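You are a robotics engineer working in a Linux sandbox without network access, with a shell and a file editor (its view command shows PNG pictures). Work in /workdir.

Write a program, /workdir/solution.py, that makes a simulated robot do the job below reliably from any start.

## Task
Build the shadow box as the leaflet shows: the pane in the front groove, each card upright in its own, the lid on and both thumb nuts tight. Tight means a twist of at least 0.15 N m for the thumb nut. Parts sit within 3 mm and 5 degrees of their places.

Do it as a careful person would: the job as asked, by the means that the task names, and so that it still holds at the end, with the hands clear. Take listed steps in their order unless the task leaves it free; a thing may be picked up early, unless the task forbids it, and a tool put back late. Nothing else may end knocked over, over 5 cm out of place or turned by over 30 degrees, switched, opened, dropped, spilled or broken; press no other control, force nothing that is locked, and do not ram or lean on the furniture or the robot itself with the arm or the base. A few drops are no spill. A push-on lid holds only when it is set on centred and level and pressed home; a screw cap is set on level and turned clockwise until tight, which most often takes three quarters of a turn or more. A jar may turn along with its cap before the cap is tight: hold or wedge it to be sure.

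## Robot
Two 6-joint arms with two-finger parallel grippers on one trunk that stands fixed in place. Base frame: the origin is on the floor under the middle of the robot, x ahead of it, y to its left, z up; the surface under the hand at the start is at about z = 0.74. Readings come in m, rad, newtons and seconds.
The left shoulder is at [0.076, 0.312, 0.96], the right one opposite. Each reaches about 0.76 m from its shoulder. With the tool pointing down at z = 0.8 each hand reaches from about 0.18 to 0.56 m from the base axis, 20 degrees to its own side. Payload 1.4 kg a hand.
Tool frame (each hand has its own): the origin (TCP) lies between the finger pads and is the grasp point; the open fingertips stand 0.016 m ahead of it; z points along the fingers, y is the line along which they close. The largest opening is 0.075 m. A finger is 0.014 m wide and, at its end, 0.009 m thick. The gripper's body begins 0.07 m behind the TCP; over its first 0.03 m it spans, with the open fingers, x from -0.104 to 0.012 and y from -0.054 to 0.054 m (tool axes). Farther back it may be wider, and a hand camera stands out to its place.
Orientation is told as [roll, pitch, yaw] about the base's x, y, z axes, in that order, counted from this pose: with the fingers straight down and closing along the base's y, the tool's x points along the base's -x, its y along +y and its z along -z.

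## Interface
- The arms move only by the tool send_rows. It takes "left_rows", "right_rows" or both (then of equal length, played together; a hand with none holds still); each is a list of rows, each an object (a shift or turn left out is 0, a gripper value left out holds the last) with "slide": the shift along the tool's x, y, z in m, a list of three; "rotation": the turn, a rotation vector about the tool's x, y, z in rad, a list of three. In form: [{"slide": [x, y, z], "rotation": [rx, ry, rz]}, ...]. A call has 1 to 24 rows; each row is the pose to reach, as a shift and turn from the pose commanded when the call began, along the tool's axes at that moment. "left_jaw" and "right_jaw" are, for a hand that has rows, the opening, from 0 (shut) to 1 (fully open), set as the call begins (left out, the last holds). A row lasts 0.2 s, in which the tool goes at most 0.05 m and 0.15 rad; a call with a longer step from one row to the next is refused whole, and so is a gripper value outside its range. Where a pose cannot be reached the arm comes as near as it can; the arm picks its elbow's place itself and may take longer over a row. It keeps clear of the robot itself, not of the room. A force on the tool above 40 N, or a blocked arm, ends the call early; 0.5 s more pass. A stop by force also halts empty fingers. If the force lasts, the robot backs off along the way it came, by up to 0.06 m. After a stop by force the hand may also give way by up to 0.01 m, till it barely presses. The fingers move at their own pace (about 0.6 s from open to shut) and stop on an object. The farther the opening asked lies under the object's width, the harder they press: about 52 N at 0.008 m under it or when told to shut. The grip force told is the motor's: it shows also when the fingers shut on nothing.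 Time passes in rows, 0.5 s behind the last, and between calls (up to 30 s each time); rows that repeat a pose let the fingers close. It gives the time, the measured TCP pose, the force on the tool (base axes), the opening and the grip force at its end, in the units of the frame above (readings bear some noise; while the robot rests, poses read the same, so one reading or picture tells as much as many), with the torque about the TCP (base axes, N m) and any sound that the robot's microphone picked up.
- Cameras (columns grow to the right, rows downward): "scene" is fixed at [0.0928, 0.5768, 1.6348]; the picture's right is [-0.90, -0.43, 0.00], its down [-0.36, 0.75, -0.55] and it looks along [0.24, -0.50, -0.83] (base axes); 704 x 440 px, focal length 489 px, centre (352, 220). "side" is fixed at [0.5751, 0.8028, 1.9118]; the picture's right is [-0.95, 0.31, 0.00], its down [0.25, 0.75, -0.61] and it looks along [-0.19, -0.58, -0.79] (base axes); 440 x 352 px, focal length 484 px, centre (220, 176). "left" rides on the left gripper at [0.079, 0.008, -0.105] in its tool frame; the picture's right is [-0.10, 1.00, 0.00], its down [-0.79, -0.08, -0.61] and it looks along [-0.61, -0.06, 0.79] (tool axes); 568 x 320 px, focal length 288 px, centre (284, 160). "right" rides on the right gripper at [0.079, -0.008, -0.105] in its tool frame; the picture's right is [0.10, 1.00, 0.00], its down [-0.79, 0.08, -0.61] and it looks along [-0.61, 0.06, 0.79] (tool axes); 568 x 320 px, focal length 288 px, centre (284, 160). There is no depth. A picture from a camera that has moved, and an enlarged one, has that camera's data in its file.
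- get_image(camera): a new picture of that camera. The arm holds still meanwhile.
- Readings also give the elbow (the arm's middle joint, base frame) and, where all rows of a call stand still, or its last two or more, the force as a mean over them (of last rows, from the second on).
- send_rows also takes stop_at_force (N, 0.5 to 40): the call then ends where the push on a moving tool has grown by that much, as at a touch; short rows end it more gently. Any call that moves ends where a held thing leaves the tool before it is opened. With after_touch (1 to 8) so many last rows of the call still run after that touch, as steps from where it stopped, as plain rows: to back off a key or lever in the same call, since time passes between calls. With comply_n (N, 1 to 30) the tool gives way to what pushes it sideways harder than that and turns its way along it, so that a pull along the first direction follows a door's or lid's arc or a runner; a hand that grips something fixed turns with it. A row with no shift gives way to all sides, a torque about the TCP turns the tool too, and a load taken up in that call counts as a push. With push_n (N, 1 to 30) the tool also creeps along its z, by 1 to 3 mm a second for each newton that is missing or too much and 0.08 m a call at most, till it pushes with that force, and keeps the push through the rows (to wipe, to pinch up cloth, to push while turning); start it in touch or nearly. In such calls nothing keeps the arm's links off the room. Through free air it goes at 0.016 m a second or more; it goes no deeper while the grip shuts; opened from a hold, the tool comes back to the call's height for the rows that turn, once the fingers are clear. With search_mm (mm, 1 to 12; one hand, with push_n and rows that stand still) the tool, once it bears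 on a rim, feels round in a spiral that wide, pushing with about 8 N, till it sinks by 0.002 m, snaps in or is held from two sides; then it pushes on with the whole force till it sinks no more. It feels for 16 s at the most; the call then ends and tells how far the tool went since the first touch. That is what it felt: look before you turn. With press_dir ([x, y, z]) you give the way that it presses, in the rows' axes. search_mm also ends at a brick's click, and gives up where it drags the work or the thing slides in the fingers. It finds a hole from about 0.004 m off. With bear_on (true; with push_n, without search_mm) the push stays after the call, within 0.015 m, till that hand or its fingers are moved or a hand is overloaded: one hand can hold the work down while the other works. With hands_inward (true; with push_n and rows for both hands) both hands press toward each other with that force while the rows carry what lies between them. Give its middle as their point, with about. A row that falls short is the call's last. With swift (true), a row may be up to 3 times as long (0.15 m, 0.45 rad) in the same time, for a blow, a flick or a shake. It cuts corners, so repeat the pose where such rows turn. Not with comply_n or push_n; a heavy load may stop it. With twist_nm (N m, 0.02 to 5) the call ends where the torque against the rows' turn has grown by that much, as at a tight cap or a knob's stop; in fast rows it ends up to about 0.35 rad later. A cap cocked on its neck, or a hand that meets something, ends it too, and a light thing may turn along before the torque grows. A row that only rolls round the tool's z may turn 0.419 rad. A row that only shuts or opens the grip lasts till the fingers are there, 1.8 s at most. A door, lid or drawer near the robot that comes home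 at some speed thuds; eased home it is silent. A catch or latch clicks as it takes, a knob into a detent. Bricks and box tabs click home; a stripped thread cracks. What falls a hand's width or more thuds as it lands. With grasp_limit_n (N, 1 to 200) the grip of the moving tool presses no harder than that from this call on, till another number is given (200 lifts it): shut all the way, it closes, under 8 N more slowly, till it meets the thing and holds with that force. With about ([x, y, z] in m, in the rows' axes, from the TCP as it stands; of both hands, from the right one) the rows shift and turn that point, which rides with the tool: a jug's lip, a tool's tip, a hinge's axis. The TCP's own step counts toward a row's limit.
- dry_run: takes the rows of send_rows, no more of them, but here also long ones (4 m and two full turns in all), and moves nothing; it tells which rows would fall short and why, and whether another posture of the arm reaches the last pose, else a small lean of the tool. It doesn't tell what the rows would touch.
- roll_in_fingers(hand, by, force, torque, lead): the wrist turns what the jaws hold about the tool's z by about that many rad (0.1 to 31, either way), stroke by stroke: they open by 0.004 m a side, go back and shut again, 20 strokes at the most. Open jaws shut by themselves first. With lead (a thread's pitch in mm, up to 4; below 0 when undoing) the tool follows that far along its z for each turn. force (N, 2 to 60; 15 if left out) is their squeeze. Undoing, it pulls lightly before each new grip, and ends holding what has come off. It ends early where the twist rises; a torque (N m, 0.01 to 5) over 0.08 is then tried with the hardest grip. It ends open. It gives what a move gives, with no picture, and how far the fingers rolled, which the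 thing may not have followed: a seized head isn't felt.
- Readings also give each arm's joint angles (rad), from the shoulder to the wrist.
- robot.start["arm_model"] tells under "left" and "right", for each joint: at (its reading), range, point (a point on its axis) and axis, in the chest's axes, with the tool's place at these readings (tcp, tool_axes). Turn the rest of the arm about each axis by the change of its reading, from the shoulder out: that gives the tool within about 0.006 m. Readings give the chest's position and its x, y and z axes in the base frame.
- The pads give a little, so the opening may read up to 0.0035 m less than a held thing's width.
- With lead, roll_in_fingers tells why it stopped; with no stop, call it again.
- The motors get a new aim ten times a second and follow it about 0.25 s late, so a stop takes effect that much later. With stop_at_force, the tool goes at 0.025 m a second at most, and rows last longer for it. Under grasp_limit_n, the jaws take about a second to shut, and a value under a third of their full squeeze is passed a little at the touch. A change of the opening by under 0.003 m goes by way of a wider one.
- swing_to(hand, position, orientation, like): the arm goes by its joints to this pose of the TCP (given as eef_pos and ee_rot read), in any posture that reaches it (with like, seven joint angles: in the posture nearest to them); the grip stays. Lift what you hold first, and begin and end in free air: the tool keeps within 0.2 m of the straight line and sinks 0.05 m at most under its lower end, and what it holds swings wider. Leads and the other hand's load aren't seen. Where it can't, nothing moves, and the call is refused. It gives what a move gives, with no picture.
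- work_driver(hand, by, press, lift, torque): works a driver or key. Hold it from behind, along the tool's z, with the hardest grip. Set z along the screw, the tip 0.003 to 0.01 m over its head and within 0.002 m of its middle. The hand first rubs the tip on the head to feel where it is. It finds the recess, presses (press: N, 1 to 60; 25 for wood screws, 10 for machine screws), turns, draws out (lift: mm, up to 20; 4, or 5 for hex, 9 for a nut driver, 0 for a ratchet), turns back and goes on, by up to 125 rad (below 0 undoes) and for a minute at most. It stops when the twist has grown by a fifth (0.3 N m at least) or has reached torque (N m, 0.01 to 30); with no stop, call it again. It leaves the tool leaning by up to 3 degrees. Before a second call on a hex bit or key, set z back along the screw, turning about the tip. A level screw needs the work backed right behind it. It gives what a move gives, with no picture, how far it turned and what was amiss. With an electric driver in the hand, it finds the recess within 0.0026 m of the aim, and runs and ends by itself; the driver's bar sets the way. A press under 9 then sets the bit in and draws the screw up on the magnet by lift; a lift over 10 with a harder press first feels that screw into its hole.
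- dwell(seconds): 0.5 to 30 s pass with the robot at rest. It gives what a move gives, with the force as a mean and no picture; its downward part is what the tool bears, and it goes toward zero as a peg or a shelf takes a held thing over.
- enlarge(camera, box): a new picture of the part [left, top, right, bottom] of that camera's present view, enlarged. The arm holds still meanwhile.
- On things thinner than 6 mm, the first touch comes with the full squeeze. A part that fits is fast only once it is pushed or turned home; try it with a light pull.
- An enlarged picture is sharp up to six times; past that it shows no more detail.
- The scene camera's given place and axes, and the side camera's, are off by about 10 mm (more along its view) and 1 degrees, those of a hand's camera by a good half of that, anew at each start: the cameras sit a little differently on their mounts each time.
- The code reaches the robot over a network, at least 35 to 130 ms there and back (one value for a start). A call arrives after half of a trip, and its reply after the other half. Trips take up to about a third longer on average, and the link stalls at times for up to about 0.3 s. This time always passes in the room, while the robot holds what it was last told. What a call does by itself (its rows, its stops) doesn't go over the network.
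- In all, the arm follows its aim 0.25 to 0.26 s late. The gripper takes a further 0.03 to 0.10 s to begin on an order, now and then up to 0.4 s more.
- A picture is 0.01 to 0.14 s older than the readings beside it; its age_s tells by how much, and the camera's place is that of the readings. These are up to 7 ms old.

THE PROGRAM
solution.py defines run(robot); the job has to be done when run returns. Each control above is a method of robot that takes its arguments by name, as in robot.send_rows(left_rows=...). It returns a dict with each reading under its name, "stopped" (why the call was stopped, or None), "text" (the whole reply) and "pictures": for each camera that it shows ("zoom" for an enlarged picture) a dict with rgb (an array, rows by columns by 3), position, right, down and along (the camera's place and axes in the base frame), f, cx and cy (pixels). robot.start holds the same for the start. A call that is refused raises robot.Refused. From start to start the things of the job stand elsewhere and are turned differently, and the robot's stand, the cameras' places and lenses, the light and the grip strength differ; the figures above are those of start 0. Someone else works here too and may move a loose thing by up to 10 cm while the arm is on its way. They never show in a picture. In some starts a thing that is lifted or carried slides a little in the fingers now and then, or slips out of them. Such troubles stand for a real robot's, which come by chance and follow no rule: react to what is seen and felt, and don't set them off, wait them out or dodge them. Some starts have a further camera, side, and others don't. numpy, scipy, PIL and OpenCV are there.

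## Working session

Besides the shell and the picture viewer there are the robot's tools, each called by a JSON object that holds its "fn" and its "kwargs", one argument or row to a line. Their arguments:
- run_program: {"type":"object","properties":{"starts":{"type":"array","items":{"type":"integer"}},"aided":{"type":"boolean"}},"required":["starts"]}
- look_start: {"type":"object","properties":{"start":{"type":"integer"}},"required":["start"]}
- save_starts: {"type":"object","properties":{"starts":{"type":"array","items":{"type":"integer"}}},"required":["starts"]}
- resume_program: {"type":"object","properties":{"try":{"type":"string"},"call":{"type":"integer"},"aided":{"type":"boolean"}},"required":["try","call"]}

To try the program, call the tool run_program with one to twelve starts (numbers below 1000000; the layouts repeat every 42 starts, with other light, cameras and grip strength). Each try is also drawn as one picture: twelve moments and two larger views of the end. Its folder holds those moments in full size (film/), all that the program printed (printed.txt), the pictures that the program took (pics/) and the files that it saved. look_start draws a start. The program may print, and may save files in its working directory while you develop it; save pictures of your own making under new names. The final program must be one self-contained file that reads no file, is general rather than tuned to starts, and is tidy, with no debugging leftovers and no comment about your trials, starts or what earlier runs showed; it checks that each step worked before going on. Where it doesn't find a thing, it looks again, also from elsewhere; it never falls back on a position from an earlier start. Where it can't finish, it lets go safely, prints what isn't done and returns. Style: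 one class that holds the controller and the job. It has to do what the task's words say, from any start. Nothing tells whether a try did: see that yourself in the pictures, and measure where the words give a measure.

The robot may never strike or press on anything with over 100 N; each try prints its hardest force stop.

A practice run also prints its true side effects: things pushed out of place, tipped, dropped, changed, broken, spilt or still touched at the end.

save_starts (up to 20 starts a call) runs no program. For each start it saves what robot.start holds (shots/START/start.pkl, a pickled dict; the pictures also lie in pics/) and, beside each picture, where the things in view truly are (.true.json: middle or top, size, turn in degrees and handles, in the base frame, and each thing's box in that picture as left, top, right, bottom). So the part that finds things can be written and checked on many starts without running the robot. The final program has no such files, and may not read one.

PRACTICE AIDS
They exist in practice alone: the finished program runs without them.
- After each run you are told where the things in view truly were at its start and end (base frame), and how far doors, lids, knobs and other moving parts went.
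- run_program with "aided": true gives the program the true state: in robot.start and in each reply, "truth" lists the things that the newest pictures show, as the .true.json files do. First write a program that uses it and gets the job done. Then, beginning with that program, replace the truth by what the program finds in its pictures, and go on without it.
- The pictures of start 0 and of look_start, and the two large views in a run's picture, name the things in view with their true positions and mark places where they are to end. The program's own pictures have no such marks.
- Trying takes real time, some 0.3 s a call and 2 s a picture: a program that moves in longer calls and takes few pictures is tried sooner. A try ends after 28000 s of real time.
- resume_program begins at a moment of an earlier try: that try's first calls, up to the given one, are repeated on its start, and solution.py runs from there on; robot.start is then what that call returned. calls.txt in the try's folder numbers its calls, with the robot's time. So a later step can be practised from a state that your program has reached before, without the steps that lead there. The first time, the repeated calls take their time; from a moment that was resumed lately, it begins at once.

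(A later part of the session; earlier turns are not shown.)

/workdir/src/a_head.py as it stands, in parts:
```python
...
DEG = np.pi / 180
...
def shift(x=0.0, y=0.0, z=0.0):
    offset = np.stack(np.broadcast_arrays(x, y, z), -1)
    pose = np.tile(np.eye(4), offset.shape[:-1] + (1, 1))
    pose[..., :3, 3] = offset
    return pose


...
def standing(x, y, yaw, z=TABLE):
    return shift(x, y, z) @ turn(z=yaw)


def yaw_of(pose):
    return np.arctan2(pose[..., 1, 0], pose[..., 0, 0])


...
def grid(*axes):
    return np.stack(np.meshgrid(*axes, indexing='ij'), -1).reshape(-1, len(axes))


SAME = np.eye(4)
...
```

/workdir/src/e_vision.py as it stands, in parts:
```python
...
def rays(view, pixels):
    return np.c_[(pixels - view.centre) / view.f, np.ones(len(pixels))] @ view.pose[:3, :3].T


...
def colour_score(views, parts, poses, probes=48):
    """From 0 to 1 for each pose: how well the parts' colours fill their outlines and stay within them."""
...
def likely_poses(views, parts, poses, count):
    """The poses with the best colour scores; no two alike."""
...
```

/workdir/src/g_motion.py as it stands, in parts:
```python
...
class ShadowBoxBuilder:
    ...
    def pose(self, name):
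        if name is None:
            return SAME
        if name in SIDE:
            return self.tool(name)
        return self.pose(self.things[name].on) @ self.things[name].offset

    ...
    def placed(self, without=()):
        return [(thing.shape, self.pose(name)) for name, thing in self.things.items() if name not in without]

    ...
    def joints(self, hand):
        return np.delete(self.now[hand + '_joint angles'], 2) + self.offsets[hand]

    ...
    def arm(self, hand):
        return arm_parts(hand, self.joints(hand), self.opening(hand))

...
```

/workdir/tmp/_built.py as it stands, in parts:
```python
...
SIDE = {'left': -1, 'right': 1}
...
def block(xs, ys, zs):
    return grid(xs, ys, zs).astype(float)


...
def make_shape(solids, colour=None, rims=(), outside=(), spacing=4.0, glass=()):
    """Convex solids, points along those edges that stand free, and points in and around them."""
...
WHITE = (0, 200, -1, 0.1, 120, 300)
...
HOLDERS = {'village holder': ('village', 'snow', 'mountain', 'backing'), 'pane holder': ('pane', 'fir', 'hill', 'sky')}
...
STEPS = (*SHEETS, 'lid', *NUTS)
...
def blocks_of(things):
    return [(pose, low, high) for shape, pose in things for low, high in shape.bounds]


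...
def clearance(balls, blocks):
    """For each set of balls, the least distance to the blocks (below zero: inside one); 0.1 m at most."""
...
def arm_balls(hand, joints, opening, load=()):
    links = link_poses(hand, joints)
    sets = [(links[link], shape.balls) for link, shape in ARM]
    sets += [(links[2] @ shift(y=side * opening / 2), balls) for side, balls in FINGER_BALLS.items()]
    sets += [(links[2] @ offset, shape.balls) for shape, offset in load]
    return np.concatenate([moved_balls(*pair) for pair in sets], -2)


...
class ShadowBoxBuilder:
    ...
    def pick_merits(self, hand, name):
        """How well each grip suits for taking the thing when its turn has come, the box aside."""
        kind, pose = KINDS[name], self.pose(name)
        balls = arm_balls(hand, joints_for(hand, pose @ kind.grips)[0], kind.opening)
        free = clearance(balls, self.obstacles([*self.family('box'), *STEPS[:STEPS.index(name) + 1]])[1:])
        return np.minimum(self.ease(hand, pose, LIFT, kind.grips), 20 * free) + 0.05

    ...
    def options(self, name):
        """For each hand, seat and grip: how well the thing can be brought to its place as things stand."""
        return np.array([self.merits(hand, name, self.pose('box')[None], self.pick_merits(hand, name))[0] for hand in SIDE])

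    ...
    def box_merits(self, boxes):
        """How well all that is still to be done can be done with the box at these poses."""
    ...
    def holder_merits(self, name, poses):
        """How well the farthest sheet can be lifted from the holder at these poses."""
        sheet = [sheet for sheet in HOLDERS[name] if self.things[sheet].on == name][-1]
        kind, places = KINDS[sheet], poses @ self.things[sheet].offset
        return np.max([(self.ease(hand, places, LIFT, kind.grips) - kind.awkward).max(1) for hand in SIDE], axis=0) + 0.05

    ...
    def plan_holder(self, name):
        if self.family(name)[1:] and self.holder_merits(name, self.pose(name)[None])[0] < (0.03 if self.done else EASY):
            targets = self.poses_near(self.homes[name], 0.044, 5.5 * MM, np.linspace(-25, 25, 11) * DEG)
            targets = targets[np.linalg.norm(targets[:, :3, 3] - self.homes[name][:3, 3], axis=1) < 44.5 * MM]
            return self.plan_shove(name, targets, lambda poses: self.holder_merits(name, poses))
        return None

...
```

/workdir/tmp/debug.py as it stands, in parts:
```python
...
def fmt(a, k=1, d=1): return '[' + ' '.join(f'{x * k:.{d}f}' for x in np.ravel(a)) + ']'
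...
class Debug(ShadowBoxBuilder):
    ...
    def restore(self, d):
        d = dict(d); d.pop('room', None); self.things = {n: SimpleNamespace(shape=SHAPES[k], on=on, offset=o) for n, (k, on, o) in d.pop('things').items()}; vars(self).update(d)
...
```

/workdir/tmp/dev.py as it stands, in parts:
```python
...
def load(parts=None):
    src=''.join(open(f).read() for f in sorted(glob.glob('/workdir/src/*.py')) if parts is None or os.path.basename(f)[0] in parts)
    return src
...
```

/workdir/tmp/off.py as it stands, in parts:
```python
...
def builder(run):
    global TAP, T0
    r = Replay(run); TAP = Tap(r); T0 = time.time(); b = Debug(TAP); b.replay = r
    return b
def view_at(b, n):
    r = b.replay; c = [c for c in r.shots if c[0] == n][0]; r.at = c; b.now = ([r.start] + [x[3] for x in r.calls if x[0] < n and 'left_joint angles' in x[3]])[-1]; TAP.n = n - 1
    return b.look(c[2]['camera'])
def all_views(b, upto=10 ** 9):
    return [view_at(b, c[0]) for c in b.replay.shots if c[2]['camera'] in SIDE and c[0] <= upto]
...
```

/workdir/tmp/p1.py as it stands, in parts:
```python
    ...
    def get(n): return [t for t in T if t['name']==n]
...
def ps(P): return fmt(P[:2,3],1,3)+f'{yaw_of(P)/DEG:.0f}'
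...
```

View /workdir/tmp/a.png

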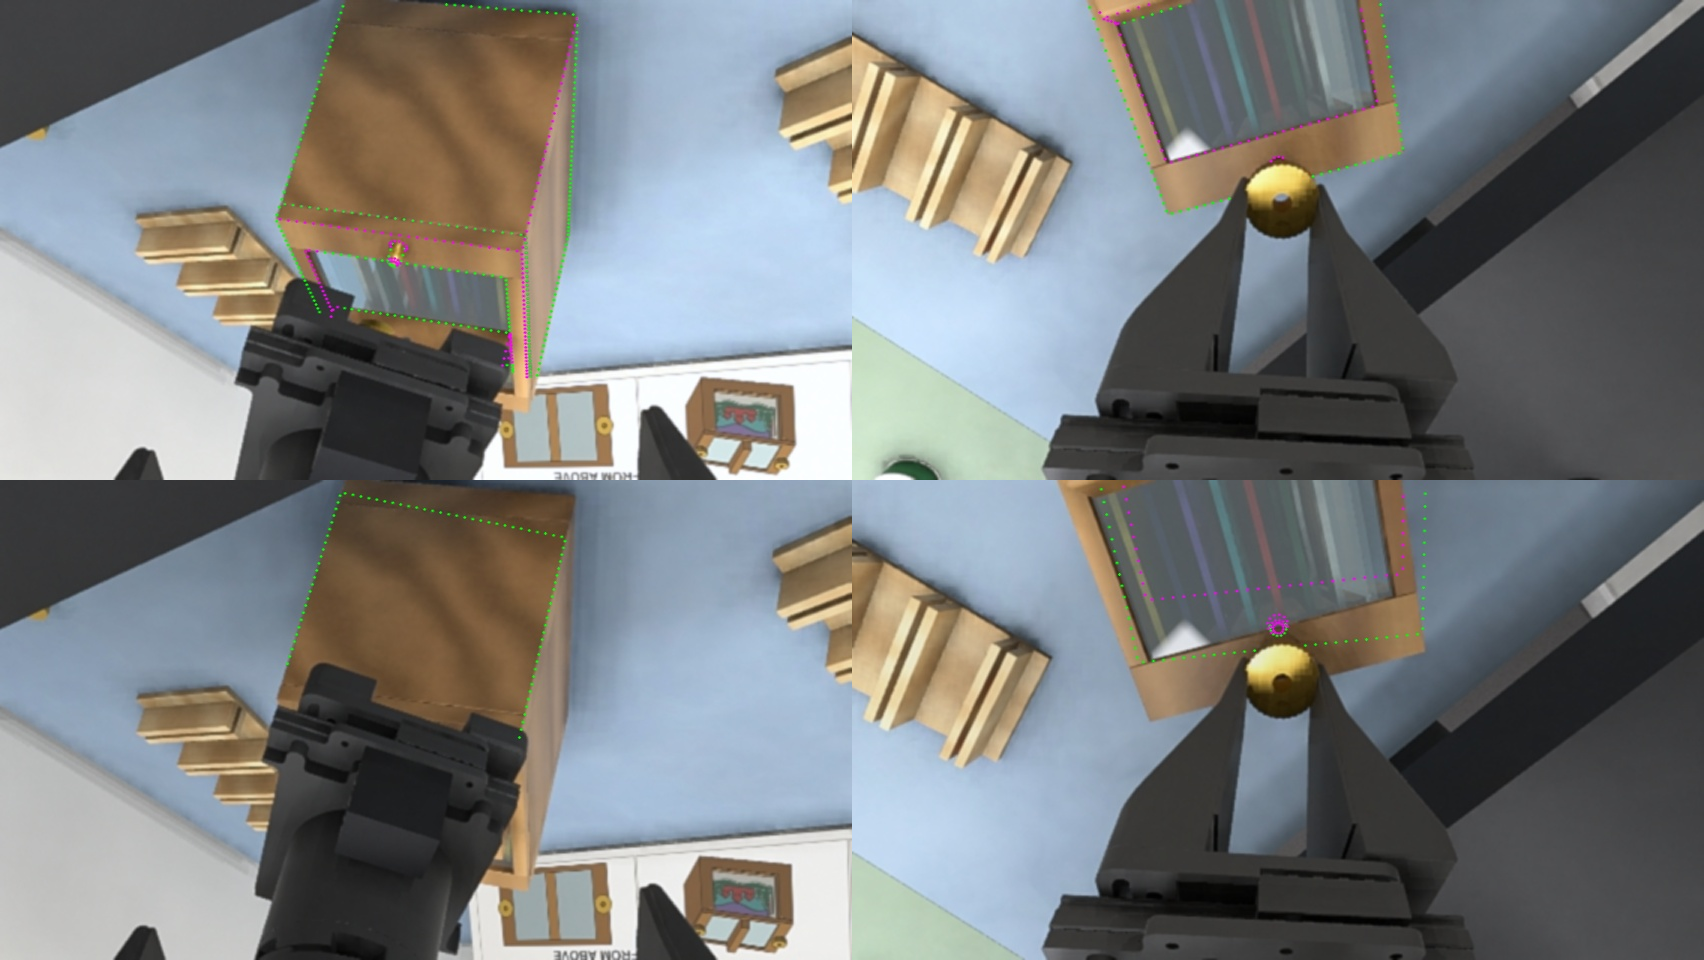

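```bash
cd /workdir && ls runs/023_start54/pics | tail -8; python - <<'E'
import cv2, numpy as np
ims=[cv2.imread(f'runs/023_start54/{n}.jpg') for n in ('f441_secondnut','f447_secondnut')]
f=[cv2.resize(cv2.imread(f'runs/023_start54/film/{n}.png'),(852,532)) for n in ('00_0s','11_900s')]
cv2.imwrite('tmp/a.png', np.vstack([np.hstack(ims), np.hstack(f)]))
E
ls tmp | head -100 | tr '\n' ' '; ls runs | head -40 | tr '\n' ' '; cat runs/020_start0/solution.py | tail -40
```

```text
484_right.json
484_right.png
486_right.json
486_right.png
489_left.json
489_left.png
492_right.json
492_right.png
_built.py a.png b.png ba.py base.py box0.png box1.png box2.png box3.png box4.png box5.png cal19.pkl cal2.pkl cal6.pkl cal9.pkl cald.pkl cases_019_start0.pkl cases_019_start1.pkl cases_019_start11.pkl cases_019_start16.pkl cases_019_start3.pkl cases_019_start8.pkl d1.py d2.py debug.py dev.py dims.py ed.py f279_lid.jpg f301_box.jpg f320_box.jpg f321_box.jpg f344_box.jpg f345_box.jpg f348_box.jpg f349_box.jpg f352_box.jpg f353_box.jpg f356_box.jpg f357_box.jpg fing.pkl fing.py hol0.png hol1.png hol2.png j1.py j2.py j3.py key.sh kin.pkl kin.py kin0.py l1.py l1.txt l2.txt leaf.png lid0.png lid1.png lid2.png lid3.png m0.png m1.png m_dry.py m_leaf.py m_step.py main.py o1.py o1.txt o2.py o2.txt o3.py o4.py o5.py o6.py o7.py o8.py o9.py off.py p1.py r1.py r2.py reach.py rect.py res_019_start1.pkl res_019_start11.pkl s1.py sheet.py src_019 sum.py t1.py t2.py t3.py t4.py t5.py t6.py t7.py t8.py t9.py 002_start0 003_start3 004_start0 005_start19 006_start19 007_start10 007_start3 007_start4 007_start8 008_start19 008_start2 008_start6 008_start9 009_start19 009_start2 009_start6 009_start9 010_start16 010_start19 011_start19 012_start19 013_start0 013_start16 013_start19 013_start3 014_start19 015_start19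 016_start19 017_start19 018_start19 019_start0 019_start1 019_start11 019_start16 019_start3 019_start8 020_start0 021_start12 022_start11 023_start42     global VERBOSE; VERBOSE = False
    rng = np.random.default_rng(0); out = []
    b.unseen = []
    for h in SIDE: b.rest(h)
    def dry(hand, poses):
        origin = link_poses(hand, b.aim[hand])[2]
        rows = [{'slide': s[:3].tolist(), 'rotation': s[3:].tolist()} for s in (step_between(origin, p) for p in poses)]
        try: return TAP.r.dry_run(**{hand + '_rows': rows})['text']
        except TAP.Refused as e: return 'REFUSED ' + str(e)
    def rand(hand, xs, ys, zs):
        return standing(rng.uniform(*xs), -SIDE[hand] * rng.uniform(*ys), rng.uniform(-2.2, 2.2), rng.uniform(*zs)) @ DOWN @ turn(y=rng.uniform(-.8, .3)) @ turn(x=rng.uniform(-.2, .2))
    trunk = b.room[1:]
    n = 0
    while n < 260:
        hand = 'left' if n % 2 else 'right'
        g = rand(hand, (0.14, 0.36), (-0.02, 0.42), (0.755, 0.92)); j, room = b.reach(hand, g)
        if room < 0.08: continue
        c = clearance(arm_balls(hand, j, 0.04), trunk)
        if not -0.04 < c < 0.05: continue
        up = shift(0.06, 0, 0.08) @ g
        if b.reach(hand, up)[1] < 0.05: continue
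        out.append(('body', hand, j, b.joints(OTHER[hand]), dry(hand, [up, g]))); n += 1
    for k in range(8):
        other = 'left' if k % 2 else 'right'; hand = OTHER[other]
        b.rest(hand)
        while True:
            g = rand(other, (0.25, 0.45), (0.0, 0.15), (0.98, 1.08))
            if b.reach(other, g)[1] > 0.2 and b.space(other)(b.reach(other, g)[0]) > 0.06: break
        b.travel(other, g)
        n = 0
        while n < 35:
            g = rand(hand, (0.25, 0.5), (-0.2, 0.15), (0.85, 1.05)); j, room = b.reach(hand, g)
            if room < 0.1: continue
            c = clearance(arm_balls(hand, j, 0.075), blocks_of(b.arm(other)))
            if not 0.0 < c < 0.08: continue
            up = shift(0, -SIDE[hand] * 0.08, 0) @ g
            if b.reach(hand, up)[1] < 0.05: continue
            out.append(('arm', hand, j, b.joints(other), dry(hand, [up, g]))); n += 1
    pickle.dump(out, open('dry.pkl', 'wb'))
    print(out[0][-1][:600])
```

View /workdir/tmp/a.png

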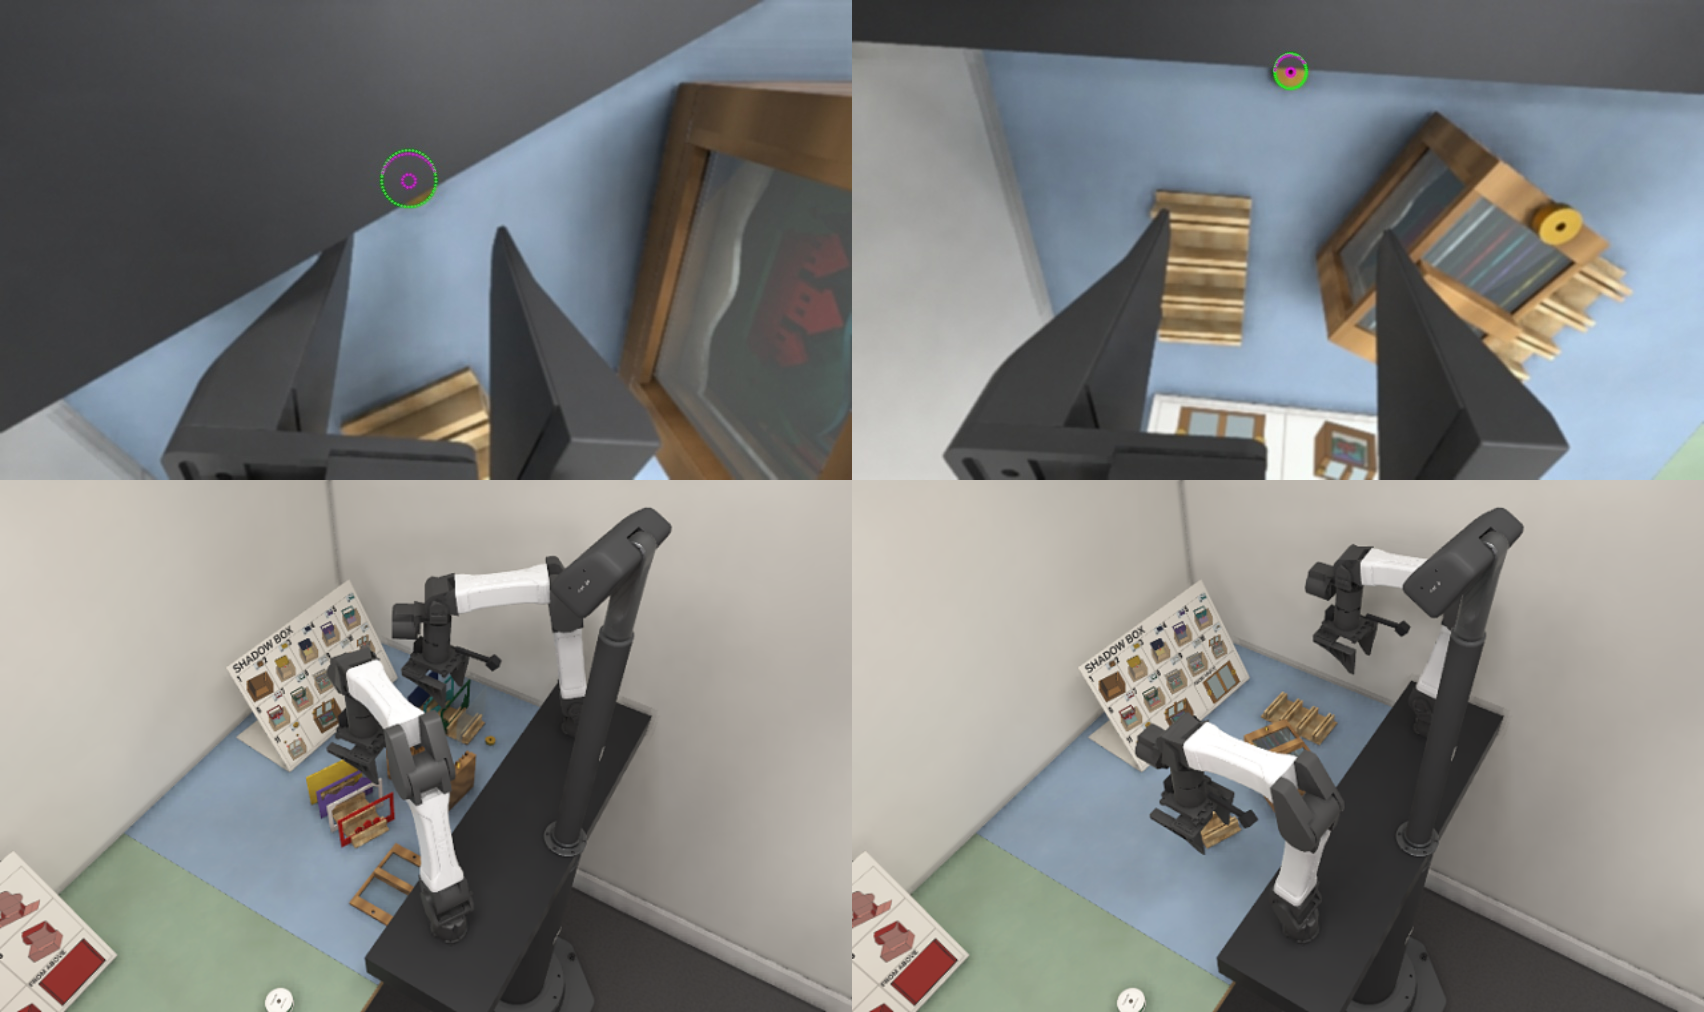

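```bash
cd /workdir && cat > tmp/q1.py <<'E'
exec(open('/workdir/tmp/off.py').read())
b = builder('/workdir/runs/023_start54'); b.restore(b.replay.states[439])
rows=[]
for n, px in ((441, [(0,425),(765,0)]), (447, [(0,41),(852,94)])):
    v = view_at(b, n); d = rays(v, np.array(px)/1.5); e = v.pose[:3,3]
    nrm = np.cross(*d); nrm/=np.linalg.norm(nrm); print(n, e, nrm)
    rows.append((nrm[0], nrm[2], nrm@e - nrm[1]*(-0.19)))
    for z in (0.82,0.84,0.86): print('  z',z,[ (e+dd*(z-e[2])/dd[2]).round(3) for dd in d])
r=np.array(rows); print(np.linalg.solve(r[:,:2], r[:,2]))
b.restore(b.replay.states[314])
c=[c for c in b.replay.calls if c[0]==315][0]; b.now=c[3]
j=b.joints('right'); balls=arm_balls('right', j, .05)
print('wall', b.unseen, clearance(balls, b.unseen), 'min y', (balls[:,1]-balls[:,3]).min(), 'arm', clearance(balls, blocks_of(b.arm('left'))))
E
python tmp/q1.py; python - <<'E'
import json,glob
for s in (12,0,3):
    t=json.load(open(glob.glob(f'/workdir/shots/{s}/pics/*scene.true.json')[0]))
    t=t if isinstance(t,list) else t.get('things',t)
    print(s,[(x['name'],x.get('centre'),x.get('size')) for x in t if 'card' not in x['name'] or 'holder' in x['name']])
E
```

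```text
441 [ 0.1405 -0.1596  0.9508] [0.9695 0.0044 0.2449]
  z 0.82 [array([ 0.174, -0.359,  0.82 ]), array([ 0.173, -0.067,  0.82 ])]
  z 0.84 [array([ 0.169, -0.328,  0.84 ]), array([ 0.168, -0.081,  0.84 ])]
  z 0.86 [array([ 0.164, -0.298,  0.86 ]), array([ 0.163, -0.095,  0.86 ])]
447 [ 0.1216 -0.2072  1.1209] [0.9884 0.0226 0.1502]
  z 0.82 [array([ 0.173, -0.466,  0.82 ]), array([0.16 , 0.094, 0.82 ])]
  z 0.84 [array([ 0.17 , -0.449,  0.84 ]), array([0.158, 0.074, 0.84 ])]
  z 0.86 [array([ 0.166, -0.431,  0.86 ]), array([0.155, 0.054, 0.86 ])]
[0.1569 0.8864]
wall [(array([[1., 0., 0., 0.],
       [0., 1., 0., 0.],
       [0., 0., 1., 0.],
       [0., 0., 0., 1.]]), array([-1., -2.,  0.]), array([ 2.  , -0.45,  2.  ]))] 0.018290933221578598 min y -0.4317091284492535 arm 0.03428623452782631
12 [('box frame', [0.318, -0.064, 0.808], [0.178, 0.112, 0.136]), ('front pane', [0.317, -0.261, 0.796], [0.14, 0.003, 0.1]), ('frame lid', [0.239, 0.22, 0.753], [0.178, 0.112, 0.026]), ('thumb nut', [0.182, -0.187, 0.747], [0.026, 0.026, 0.014]), ('thumb nut', [0.255, -0.252, 0.747], [0.026, 0.026, 0.014]), ('card holder', [0.428, 0.108, 0.754], [0.09, 0.18, 0.028]), ('card holder', [0.389, -0.263, 0.754], [0.09, 0.18, 0.028])]
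0 [('box frame', [0.474, 0.015, 0.808], [0.178, 0.112, 0.136]), ('front pane', [0.363, -0.227, 0.796], [0.14, 0.003, 0.1]), ('frame lid', [0.288, 0.184, 0.753], [0.178, 0.112, 0.026]), ('thumb nut', [0.337, -0.088, 0.747], [0.026, 0.026, 0.014]), ('thumb nut', [0.305, -0.281, 0.747], [0.026, 0.026, 0.014]), ('ribbon reel', [0.335, 0.555, 0.749], [0.052, 0.052, 0.018]), ('red mailer right inner wall', [0.343, 0.685, 0.741], None), ('card holder', [0.435, -0.228, 0.754], [0.09, 0.18, 0.028]), ('red mailer right wall top', [0.343, 0.715, 0.741], None)]
3 [('box frame', [0.556, -0.142, 0.808], [0.178, 0.112, 0.136]), ('front pane', [0.412, -0.344, 0.796], [0.14, 0.003, 0.1]), ('frame lid', [0.339, 0.089, 0.753], [0.178, 0.112, 0.026]), ('thumb nut', [0.372, -0.177, 0.747], [0.026, 0.026, 0.014]), ('thumb nut', [0.35, -0.292, 0.747], [0.026, 0.026, 0.014]), ('ribbon reel', [0.385, 0.455, 0.749], [0.052, 0.052, 0.018]), ('red mailer right inner wall', [0.393, 0.585, 0.741], None), ('card holder', [0.481, -0.364, 0.754], [0.09, 0.18, 0.028]), ('red mailer right wall top', [0.393, 0.615, 0.741], None)]
```

```bash
cd /workdir && cat tmp/p1.py; cat > tmp/q2.py <<'E'
exec(open('/workdir/tmp/off.py').read())
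b = builder('/workdir/runs/023_start57'); print(sorted(b.replay.states))
for n in sorted(b.replay.states):
    b.restore(b.replay.states[n]); b.now = [c[3] for c in b.replay.calls if c[0] <= n and 'left_joint angles' in c[3]][-1]
    print(n, b.done, fmt(b.pose('box')[:3,3],1,3), 'boxmerit', b.box_merits(b.pose('box')[None]))
    for h in HOLDERS: print('  ', h, fmt(b.pose(h)[:3,3],1,3), b.holder_merits(h, b.pose(h)[None]), b.plan_holder(h) is not None)
    for name in STEPS: print('   ', name, [round(float(b.pick_merits(h,name).max()),3) for h in SIDE], b.options(name).max((1,2)))
E
python tmp/q2.py
```

```text
exec(open('/workdir/tmp/off.py').read())
def from_truth(s, seed=0):
    global TAP
    class R: start=pickle.load(open(f'/workdir/shots/{s}/start.pkl','rb')); Refused=Exception
    TAP=Tap(R); b=Debug(TAP)
    T=[t for f in glob.glob(f'/workdir/shots/{s}/**/*.true.json',recursive=True) for t in (lambda j: j if isinstance(j,list) else j['things'])(json.load(open(f)))]
    def get(n): return [t for t in T if t['name']==n]
    st=lambda t,z=TABLE: standing(*t['centre'][:2],t['yaw']*DEG,z)
    b.put('box',st(get('box frame')[0])); b.put('studs',b.pose('box'),'box'); b.put('lid',st(get('frame lid')[0]))
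    nuts=list({tuple(t['centre']):t for t in get('thumb nut')}.values())
    for n,t in zip(NUTS,nuts+nuts): b.put(n,st(t),shape=SHAPES['nut'])
    for h,names in HOLDERS.items():
        k,t=[(k,get(n+' card')[0]) for k,n in enumerate(names) if get(n+' card')][0]
        P=st(t)@shift(y=-SLOTS[k]*MM); b.put(h,P,shape=SHAPES['holder']); b.homes[h]=P
        for n,sl in zip(names,IN_SLOTS): b.put(n,P@sl,h)
    lf=get('shadow box leaflet')
    if lf: b.put('leaflet',st(lf[0])@shift(y=-.096))
    b.unseen=[slab((-1,2),(-2,min(-.44,b.pose('pane holder')[1,3]-.17)),(0,2))]; b.table_edge=min(b.pose(n)[0,3] for n in ('lid',))-0.09
    rng=np.random.default_rng(seed+s)
    b.offsets={h:rng.normal(size=6)*np.array([.8,.6,.6,1.6,1.5,2.5])*DEG for h in SIDE}
    return b
def ps(P): return fmt(P[:2,3],1,3)+f'{yaw_of(P)/DEG:.0f}'
if __name__=='__main__' and sys.argv[0].endswith('p1.py'):
  for s in map(int,sys.argv[1:]):
    b=from_truth(s); t=time.process_time()
    print(s,'box',ps(b.pose('box')),fmt(b.box_merits(b.pose('box')[None]),1,2),*[fmt(b.holder_merits(h,b.pose(h)[None]),1,2) for h in HOLDERS])
    for r in range(3):
        did=False
        for n in (*HOLDERS,'box'):
            p=b.plan_box() if n=='box' else b.plan_holder(n)
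            if p: print('   ',n,p[0],ps(b.pose(n)),'->',ps(p[2]),'grip',fmt(p[1][:3,3],1e3,0)); b.put(n,p[2]); did=True
        if not did: break
    print('    ',' '.join(f'{n[:4]}:{h[0]}{m:.2f}' for n in (*SHEETS,'lid',*NUTS) for h,g,m in [b.choose(n)]),f'{time.process_time()-t:.0f}s',flush=True)
[45, 111]
45 [] [0.448 -0.031 0.740] boxmerit [-0.2756]
   village holder [0.517 0.189 0.737] [0.1469] False
   pane holder [0.561 -0.251 0.738] [0.1589] False
    backing [0.244, -1.009] [ 0.1469 -1.    ]
    sky [-2.358, -0.221] [-1. -1.]
    mountain [0.3, -0.57] [ 0.2034 -1.    ]
    hill [-1.886, 0.3] [-1.      0.1909]
    village [0.3, 0.284] [ 0.2034 -0.3382]
    fir [-1.416, 0.3] [-1.      0.2168]
    snow [0.3, -0.139] [ 0.1909 -1.    ]
    pane [-0.947, 0.3] [-1.      0.2293]
    lid [0.3, 0.155] [0.2034 0.0632]
    first nut [0.3, 0.3] [0.1553 0.222 ]
    second nut [-0.579, 0.3] [-1.     0.222]
111 ['backing'] [0.298 -0.028 0.738] boxmerit [0.1336]
   village holder [0.516 0.190 0.740] [0.2925] False
   pane holder [0.561 -0.251 0.738] [0.1589] False
    backing [0.3, 0.3] [-0.5928 -0.5928]
    sky [-2.358, -0.221] [-1. -1.]
    mountain [0.3, -0.58] [ 0.2315 -1.    ]
    hill [-1.886, 0.3] [-1.      0.1909]
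    village [0.3, 0.266] [0.2293 0.1087]
    fir [-1.416, 0.3] [-1.      0.2293]
    snow [0.3, -0.152] [ 0.2293 -1.    ]
    pane [-0.947, 0.3] [-1.      0.2293]
    lid [0.3, 0.155] [0.2448 0.0632]
    first nut [0.3, 0.3] [0.1341 0.178 ]
    second nut [-0.579, 0.3] [-1.    0.25]
```

```bash
cd /workdir && cat > tmp/q3.py <<'E'
exec(open('/workdir/tmp/p1.py').read())
for s in (42,44,46,47,48,49,51,52,54,55,56,57):
    b = builder(f'/workdir/runs/023_start{s}'); st=b.replay.states; b.restore(st[min(st)])
    T=[t for c in b.replay.calls for t in c[3].get('truth',[]) if 'leaflet' in t['name']]
    names=sorted({t['name'] for t in T})
    T=[t for t in T if 'shadow' in t['name']]
    tr = standing(*T[0]['centre'][:2],T[0]['yaw']*DEG)@shift(y=-.096) if T else None
    print(s, 'leaflet', ps(b.pose('leaflet')) if 'leaflet' in b.things else None, 'true', T and (ps(tr), T[0]['size']), 'wall', b.unseen[0][2][1].round(3), 'edge', b.table_edge.round(3), 'pane holder', ps(b.pose('pane holder')))
E
python tmp/q3.py; python - <<'E'
import cv2, numpy as np,glob
p=sorted(glob.glob('/workdir/runs/023_start57/pics/*.png'))
ims=[cv2.resize(cv2.imread(x),(852,480)) for x in [q for q in p if 'left' in q or 'right' in q][2:6]]
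f=[cv2.resize(cv2.imread(x),(852,532)) for x in sorted(glob.glob('/workdir/runs/023_start57/film/*'))[::11]]
cv2.imwrite('/workdir/tmp/a.png', np.vstack([np.hstack(ims[:2]),np.hstack(ims[2:]), np.hstack(f)]))
E
```

```text
42 leaflet [0.612 -0.020]-84 true ('[0.607 0.019]-85', [0.42, 0.193, 0.265]) wall -0.46 edge 0.2 pane holder [0.436 -0.234]-92
44 leaflet [0.652 -0.260]-87 true ('[0.658 -0.197]-89', [0.42, 0.193, 0.265]) wall -0.6 edge 0.25 pane holder [0.529 -0.321]-81
46 leaflet [0.684 -0.185]-90 true ('[0.697 0.025]-93', [0.42, 0.193, 0.265]) wall -0.45 edge 0.24 pane holder [0.540 -0.269]-78
47 leaflet [0.644 -0.260]-96 true ('[0.709 -0.218]-84', [0.42, 0.193, 0.265]) wall -0.57 edge 0.24 pane holder [0.536 -0.352]-70
48 leaflet [0.572 -0.215]-93 true ('[0.599 -0.159]-89', [0.42, 0.193, 0.265]) wall -0.51 edge 0.2 pane holder [0.473 -0.251]-83
49 leaflet [0.668 -0.200]-93 true ('[0.681 -0.142]-94', [0.42, 0.193, 0.265]) wall -0.5 edge 0.24 pane holder [0.500 -0.305]-95
51 leaflet [0.700 -0.080]-87 true ('[0.699 0.004]-86', [0.42, 0.193, 0.265]) wall -0.51 edge 0.25 pane holder [0.503 -0.336]-115
52 leaflet [0.644 -0.140]-90 true ('[0.657 -0.095]-90', [0.42, 0.193, 0.265]) wall -0.56 edge 0.24 pane holder [0.489 -0.381]-85
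54 leaflet [0.596 -0.155]-93 true ('[0.606 -0.122]-96', [0.42, 0.193, 0.265]) wall -0.45 edge 0.15 pane holder [0.392 -0.261]-91
55 leaflet [0.644 -0.140]-87 true ('[0.629 -0.059]-89', [0.42, 0.193, 0.265]) wall -0.56 edge 0.16 pane holder [0.431 -0.358]-102
56 leaflet [0.604 -0.185]-93 true ('[0.600 -0.168]-95', [0.42, 0.193, 0.265]) wall -0.55 edge 0.16 pane holder [0.405 -0.300]-75
57 leaflet [0.604 -0.155]-99 true ('[0.671 -0.105]-91', [0.42, 0.193, 0.265]) wall -0.5 edge 0.25 pane holder [0.561 -0.251]-117
```

View /workdir/tmp/a.png

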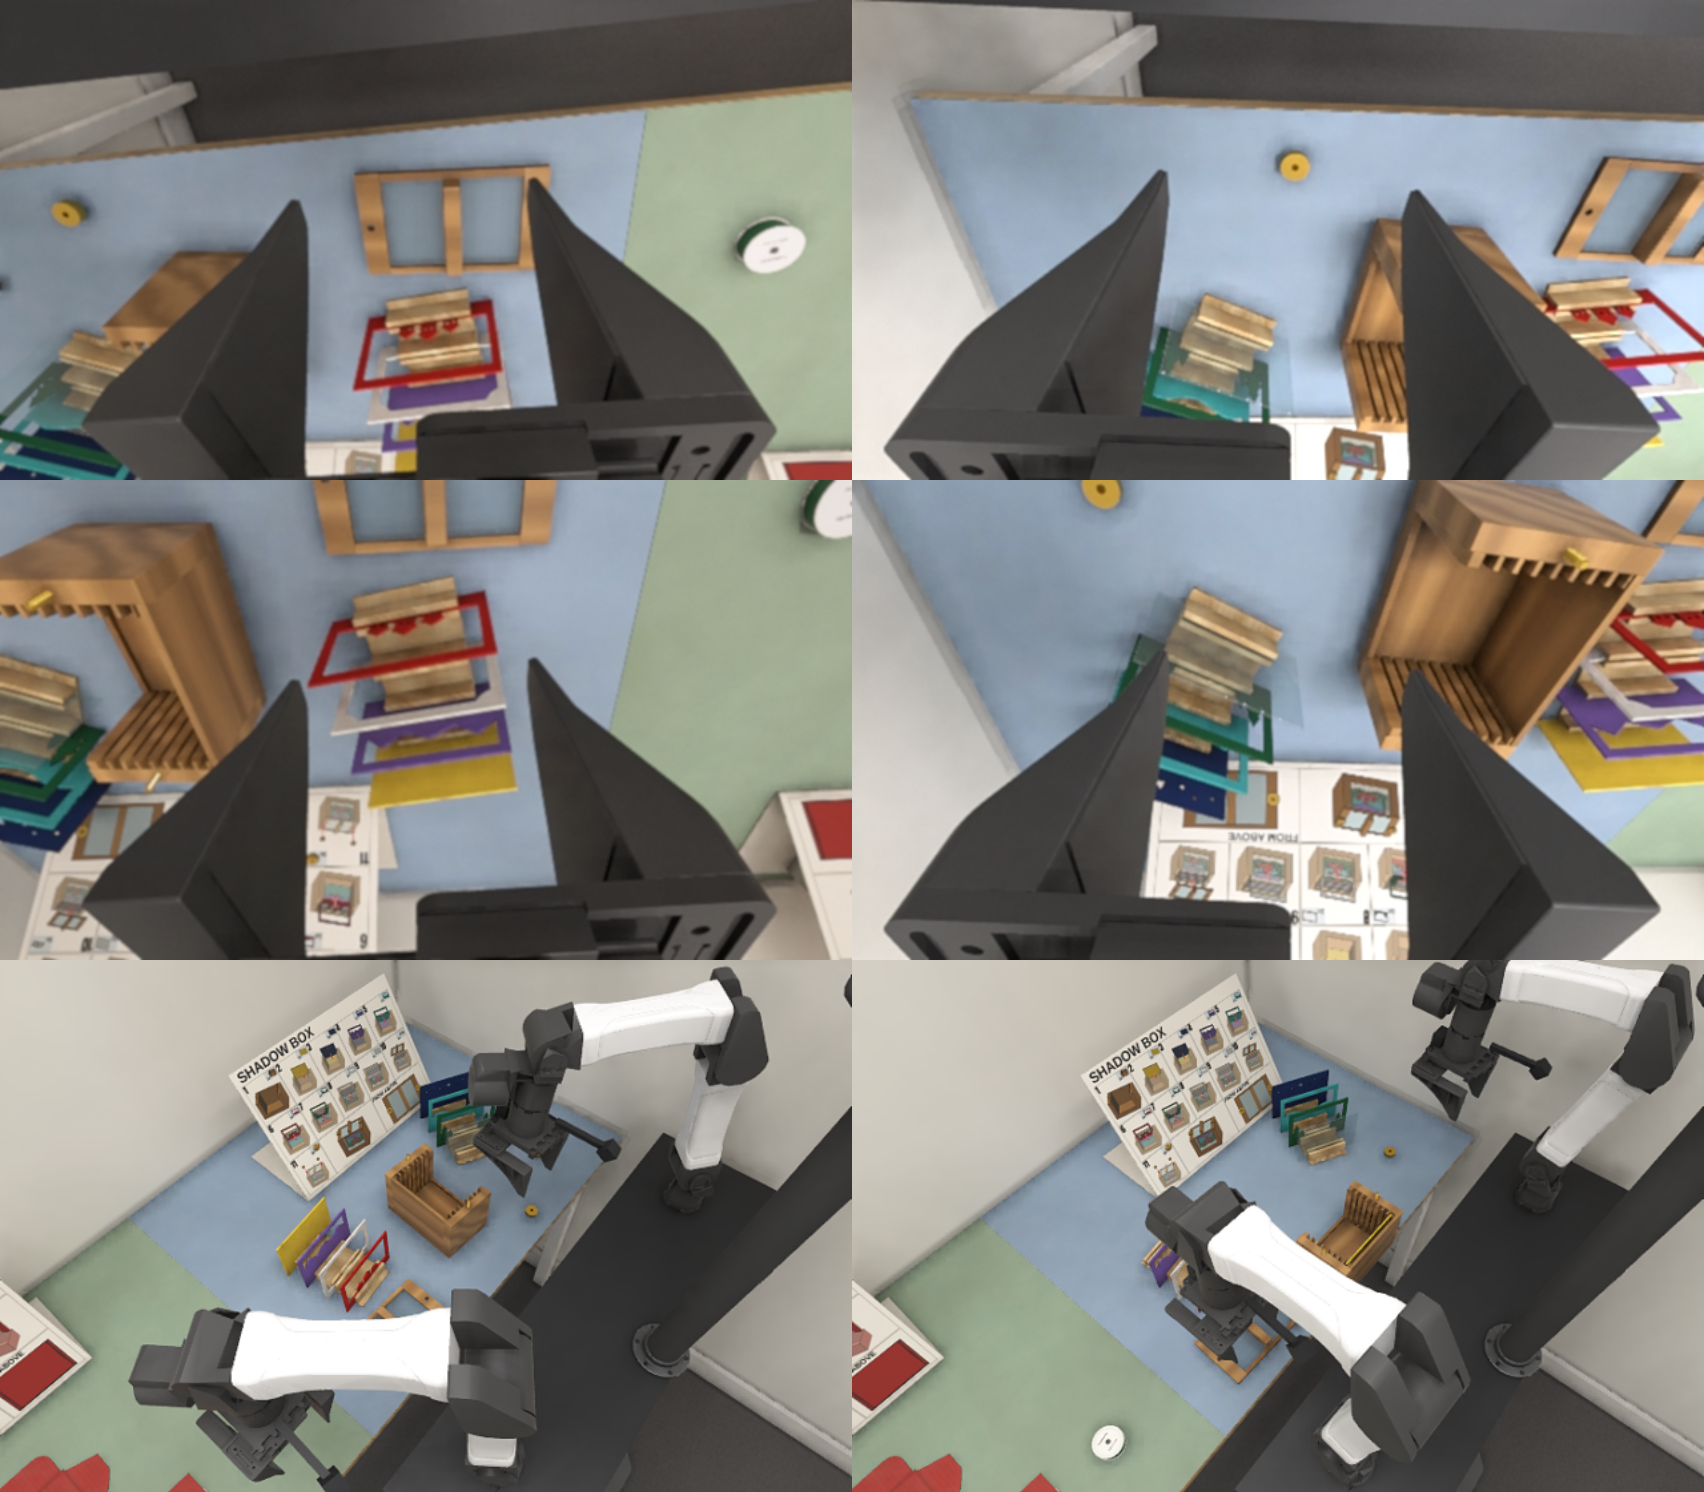

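```bash
cd /workdir && cp -r src tmp/src_023 && cat > tmp/q4.py <<'E'
exec(open('/workdir/tmp/p1.py').read())
def lshape(h, front, ends):
    mat = np.vstack([grid(np.linspace(-195, 195, 14), front, (0,)), grid((-222, 222), ends, (0,))])
    return make_shape([np.vstack([block((-210, 210), (0, 3), (0,)), block((-210, 210), (h*0.364, h*0.364+3), (h,))])], WHITE, outside=mat, spacing=10.0)
for s in (42,44,46,47,48,49,51,52,54,55,56,57):
    b = builder(f'/workdir/runs/023_start{s}'); st=b.replay.states; b.restore(st[min(st)])
    views = all_views(b, 44)
    for v in views: v.blockers = v.arms + b.placed(['leaflet'])
    T=[t for c in b.replay.calls for t in c[3].get('truth',[]) if 'shadow' in t['name']]
    tr = standing(*T[0]['centre'][:2],T[0]['yaw']*DEG)@shift(y=-.096)
    guesses = standing(*grid(np.arange(0.54, 0.8, 0.008), np.arange(-0.35, 0.3, 0.015), np.arange(-105, -74, 3) * DEG).T)
    out=[]
    for sh in (lshape(25,(-6,-14),(0,-8)), lshape(40,(-8,),(0,8,16)), lshape(70,(-8,-16),(0,8,16))):
        t=time.process_time(); p = likely_poses(views, [(sh,SAME)], guesses, 1)[0]
        out.append(fmt((p-tr)[:2,3],1e3,0)+f'{(yaw_of(p)-yaw_of(tr))/DEG:.0f} ({colour_score(views,[(sh,SAME)],p[None])[0]:.2f})')
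    print(s, *out, f'{time.process_time()-t:.1f}s', flush=True)
E
python tmp/q4.py
```

```text
42 [5 21]-2 (0.56) [5 21]-2 (0.55) [5 -9]-2 (0.60) 1.5s
44 [-6 102]2 (0.61) [-6 12]2 (0.60) [-6 72]2 (0.61) 1.5s
46 [-5 30]0 (0.59) [-5 -0]0 (0.59) [-5 -0]0 (0.64) 1.5s
47 [-17 63]-3 (0.53) [-17 93]-6 (0.50) [-9 -27]-3 (0.54) 1.4s
48 [5 -26]-1 (0.60) [-3 4]-4 (0.59) [5 -11]-1 (0.62) 1.4s
49 [-5 17]1 (0.62) [-5 17]1 (0.62) [-5 17]1 (0.65) 1.5s
51 [1 -9]-1 (0.61) [1 -9]-1 (0.64) [1 -9]-1 (0.65) 1.5s
52 [3 90]-3 (0.62) [-5 -15]0 (0.61) [-5 -15]0 (0.64) 1.5s
54 [-2 -33]3 (0.60) [-2 12]0 (0.60) [-2 12]0 (0.64) 1.4s
55 [7 -6]2 (0.60) [7 -6]-1 (0.62) [7 -6]-1 (0.66) 1.5s
56 [12 43]-1 (0.59) [4 13]2 (0.64) [4 13]-1 (0.64) 1.4s
57 [13 -50]4 (0.56) [5 10]4 (0.56) [13 10]1 (0.64) 1.4s
```

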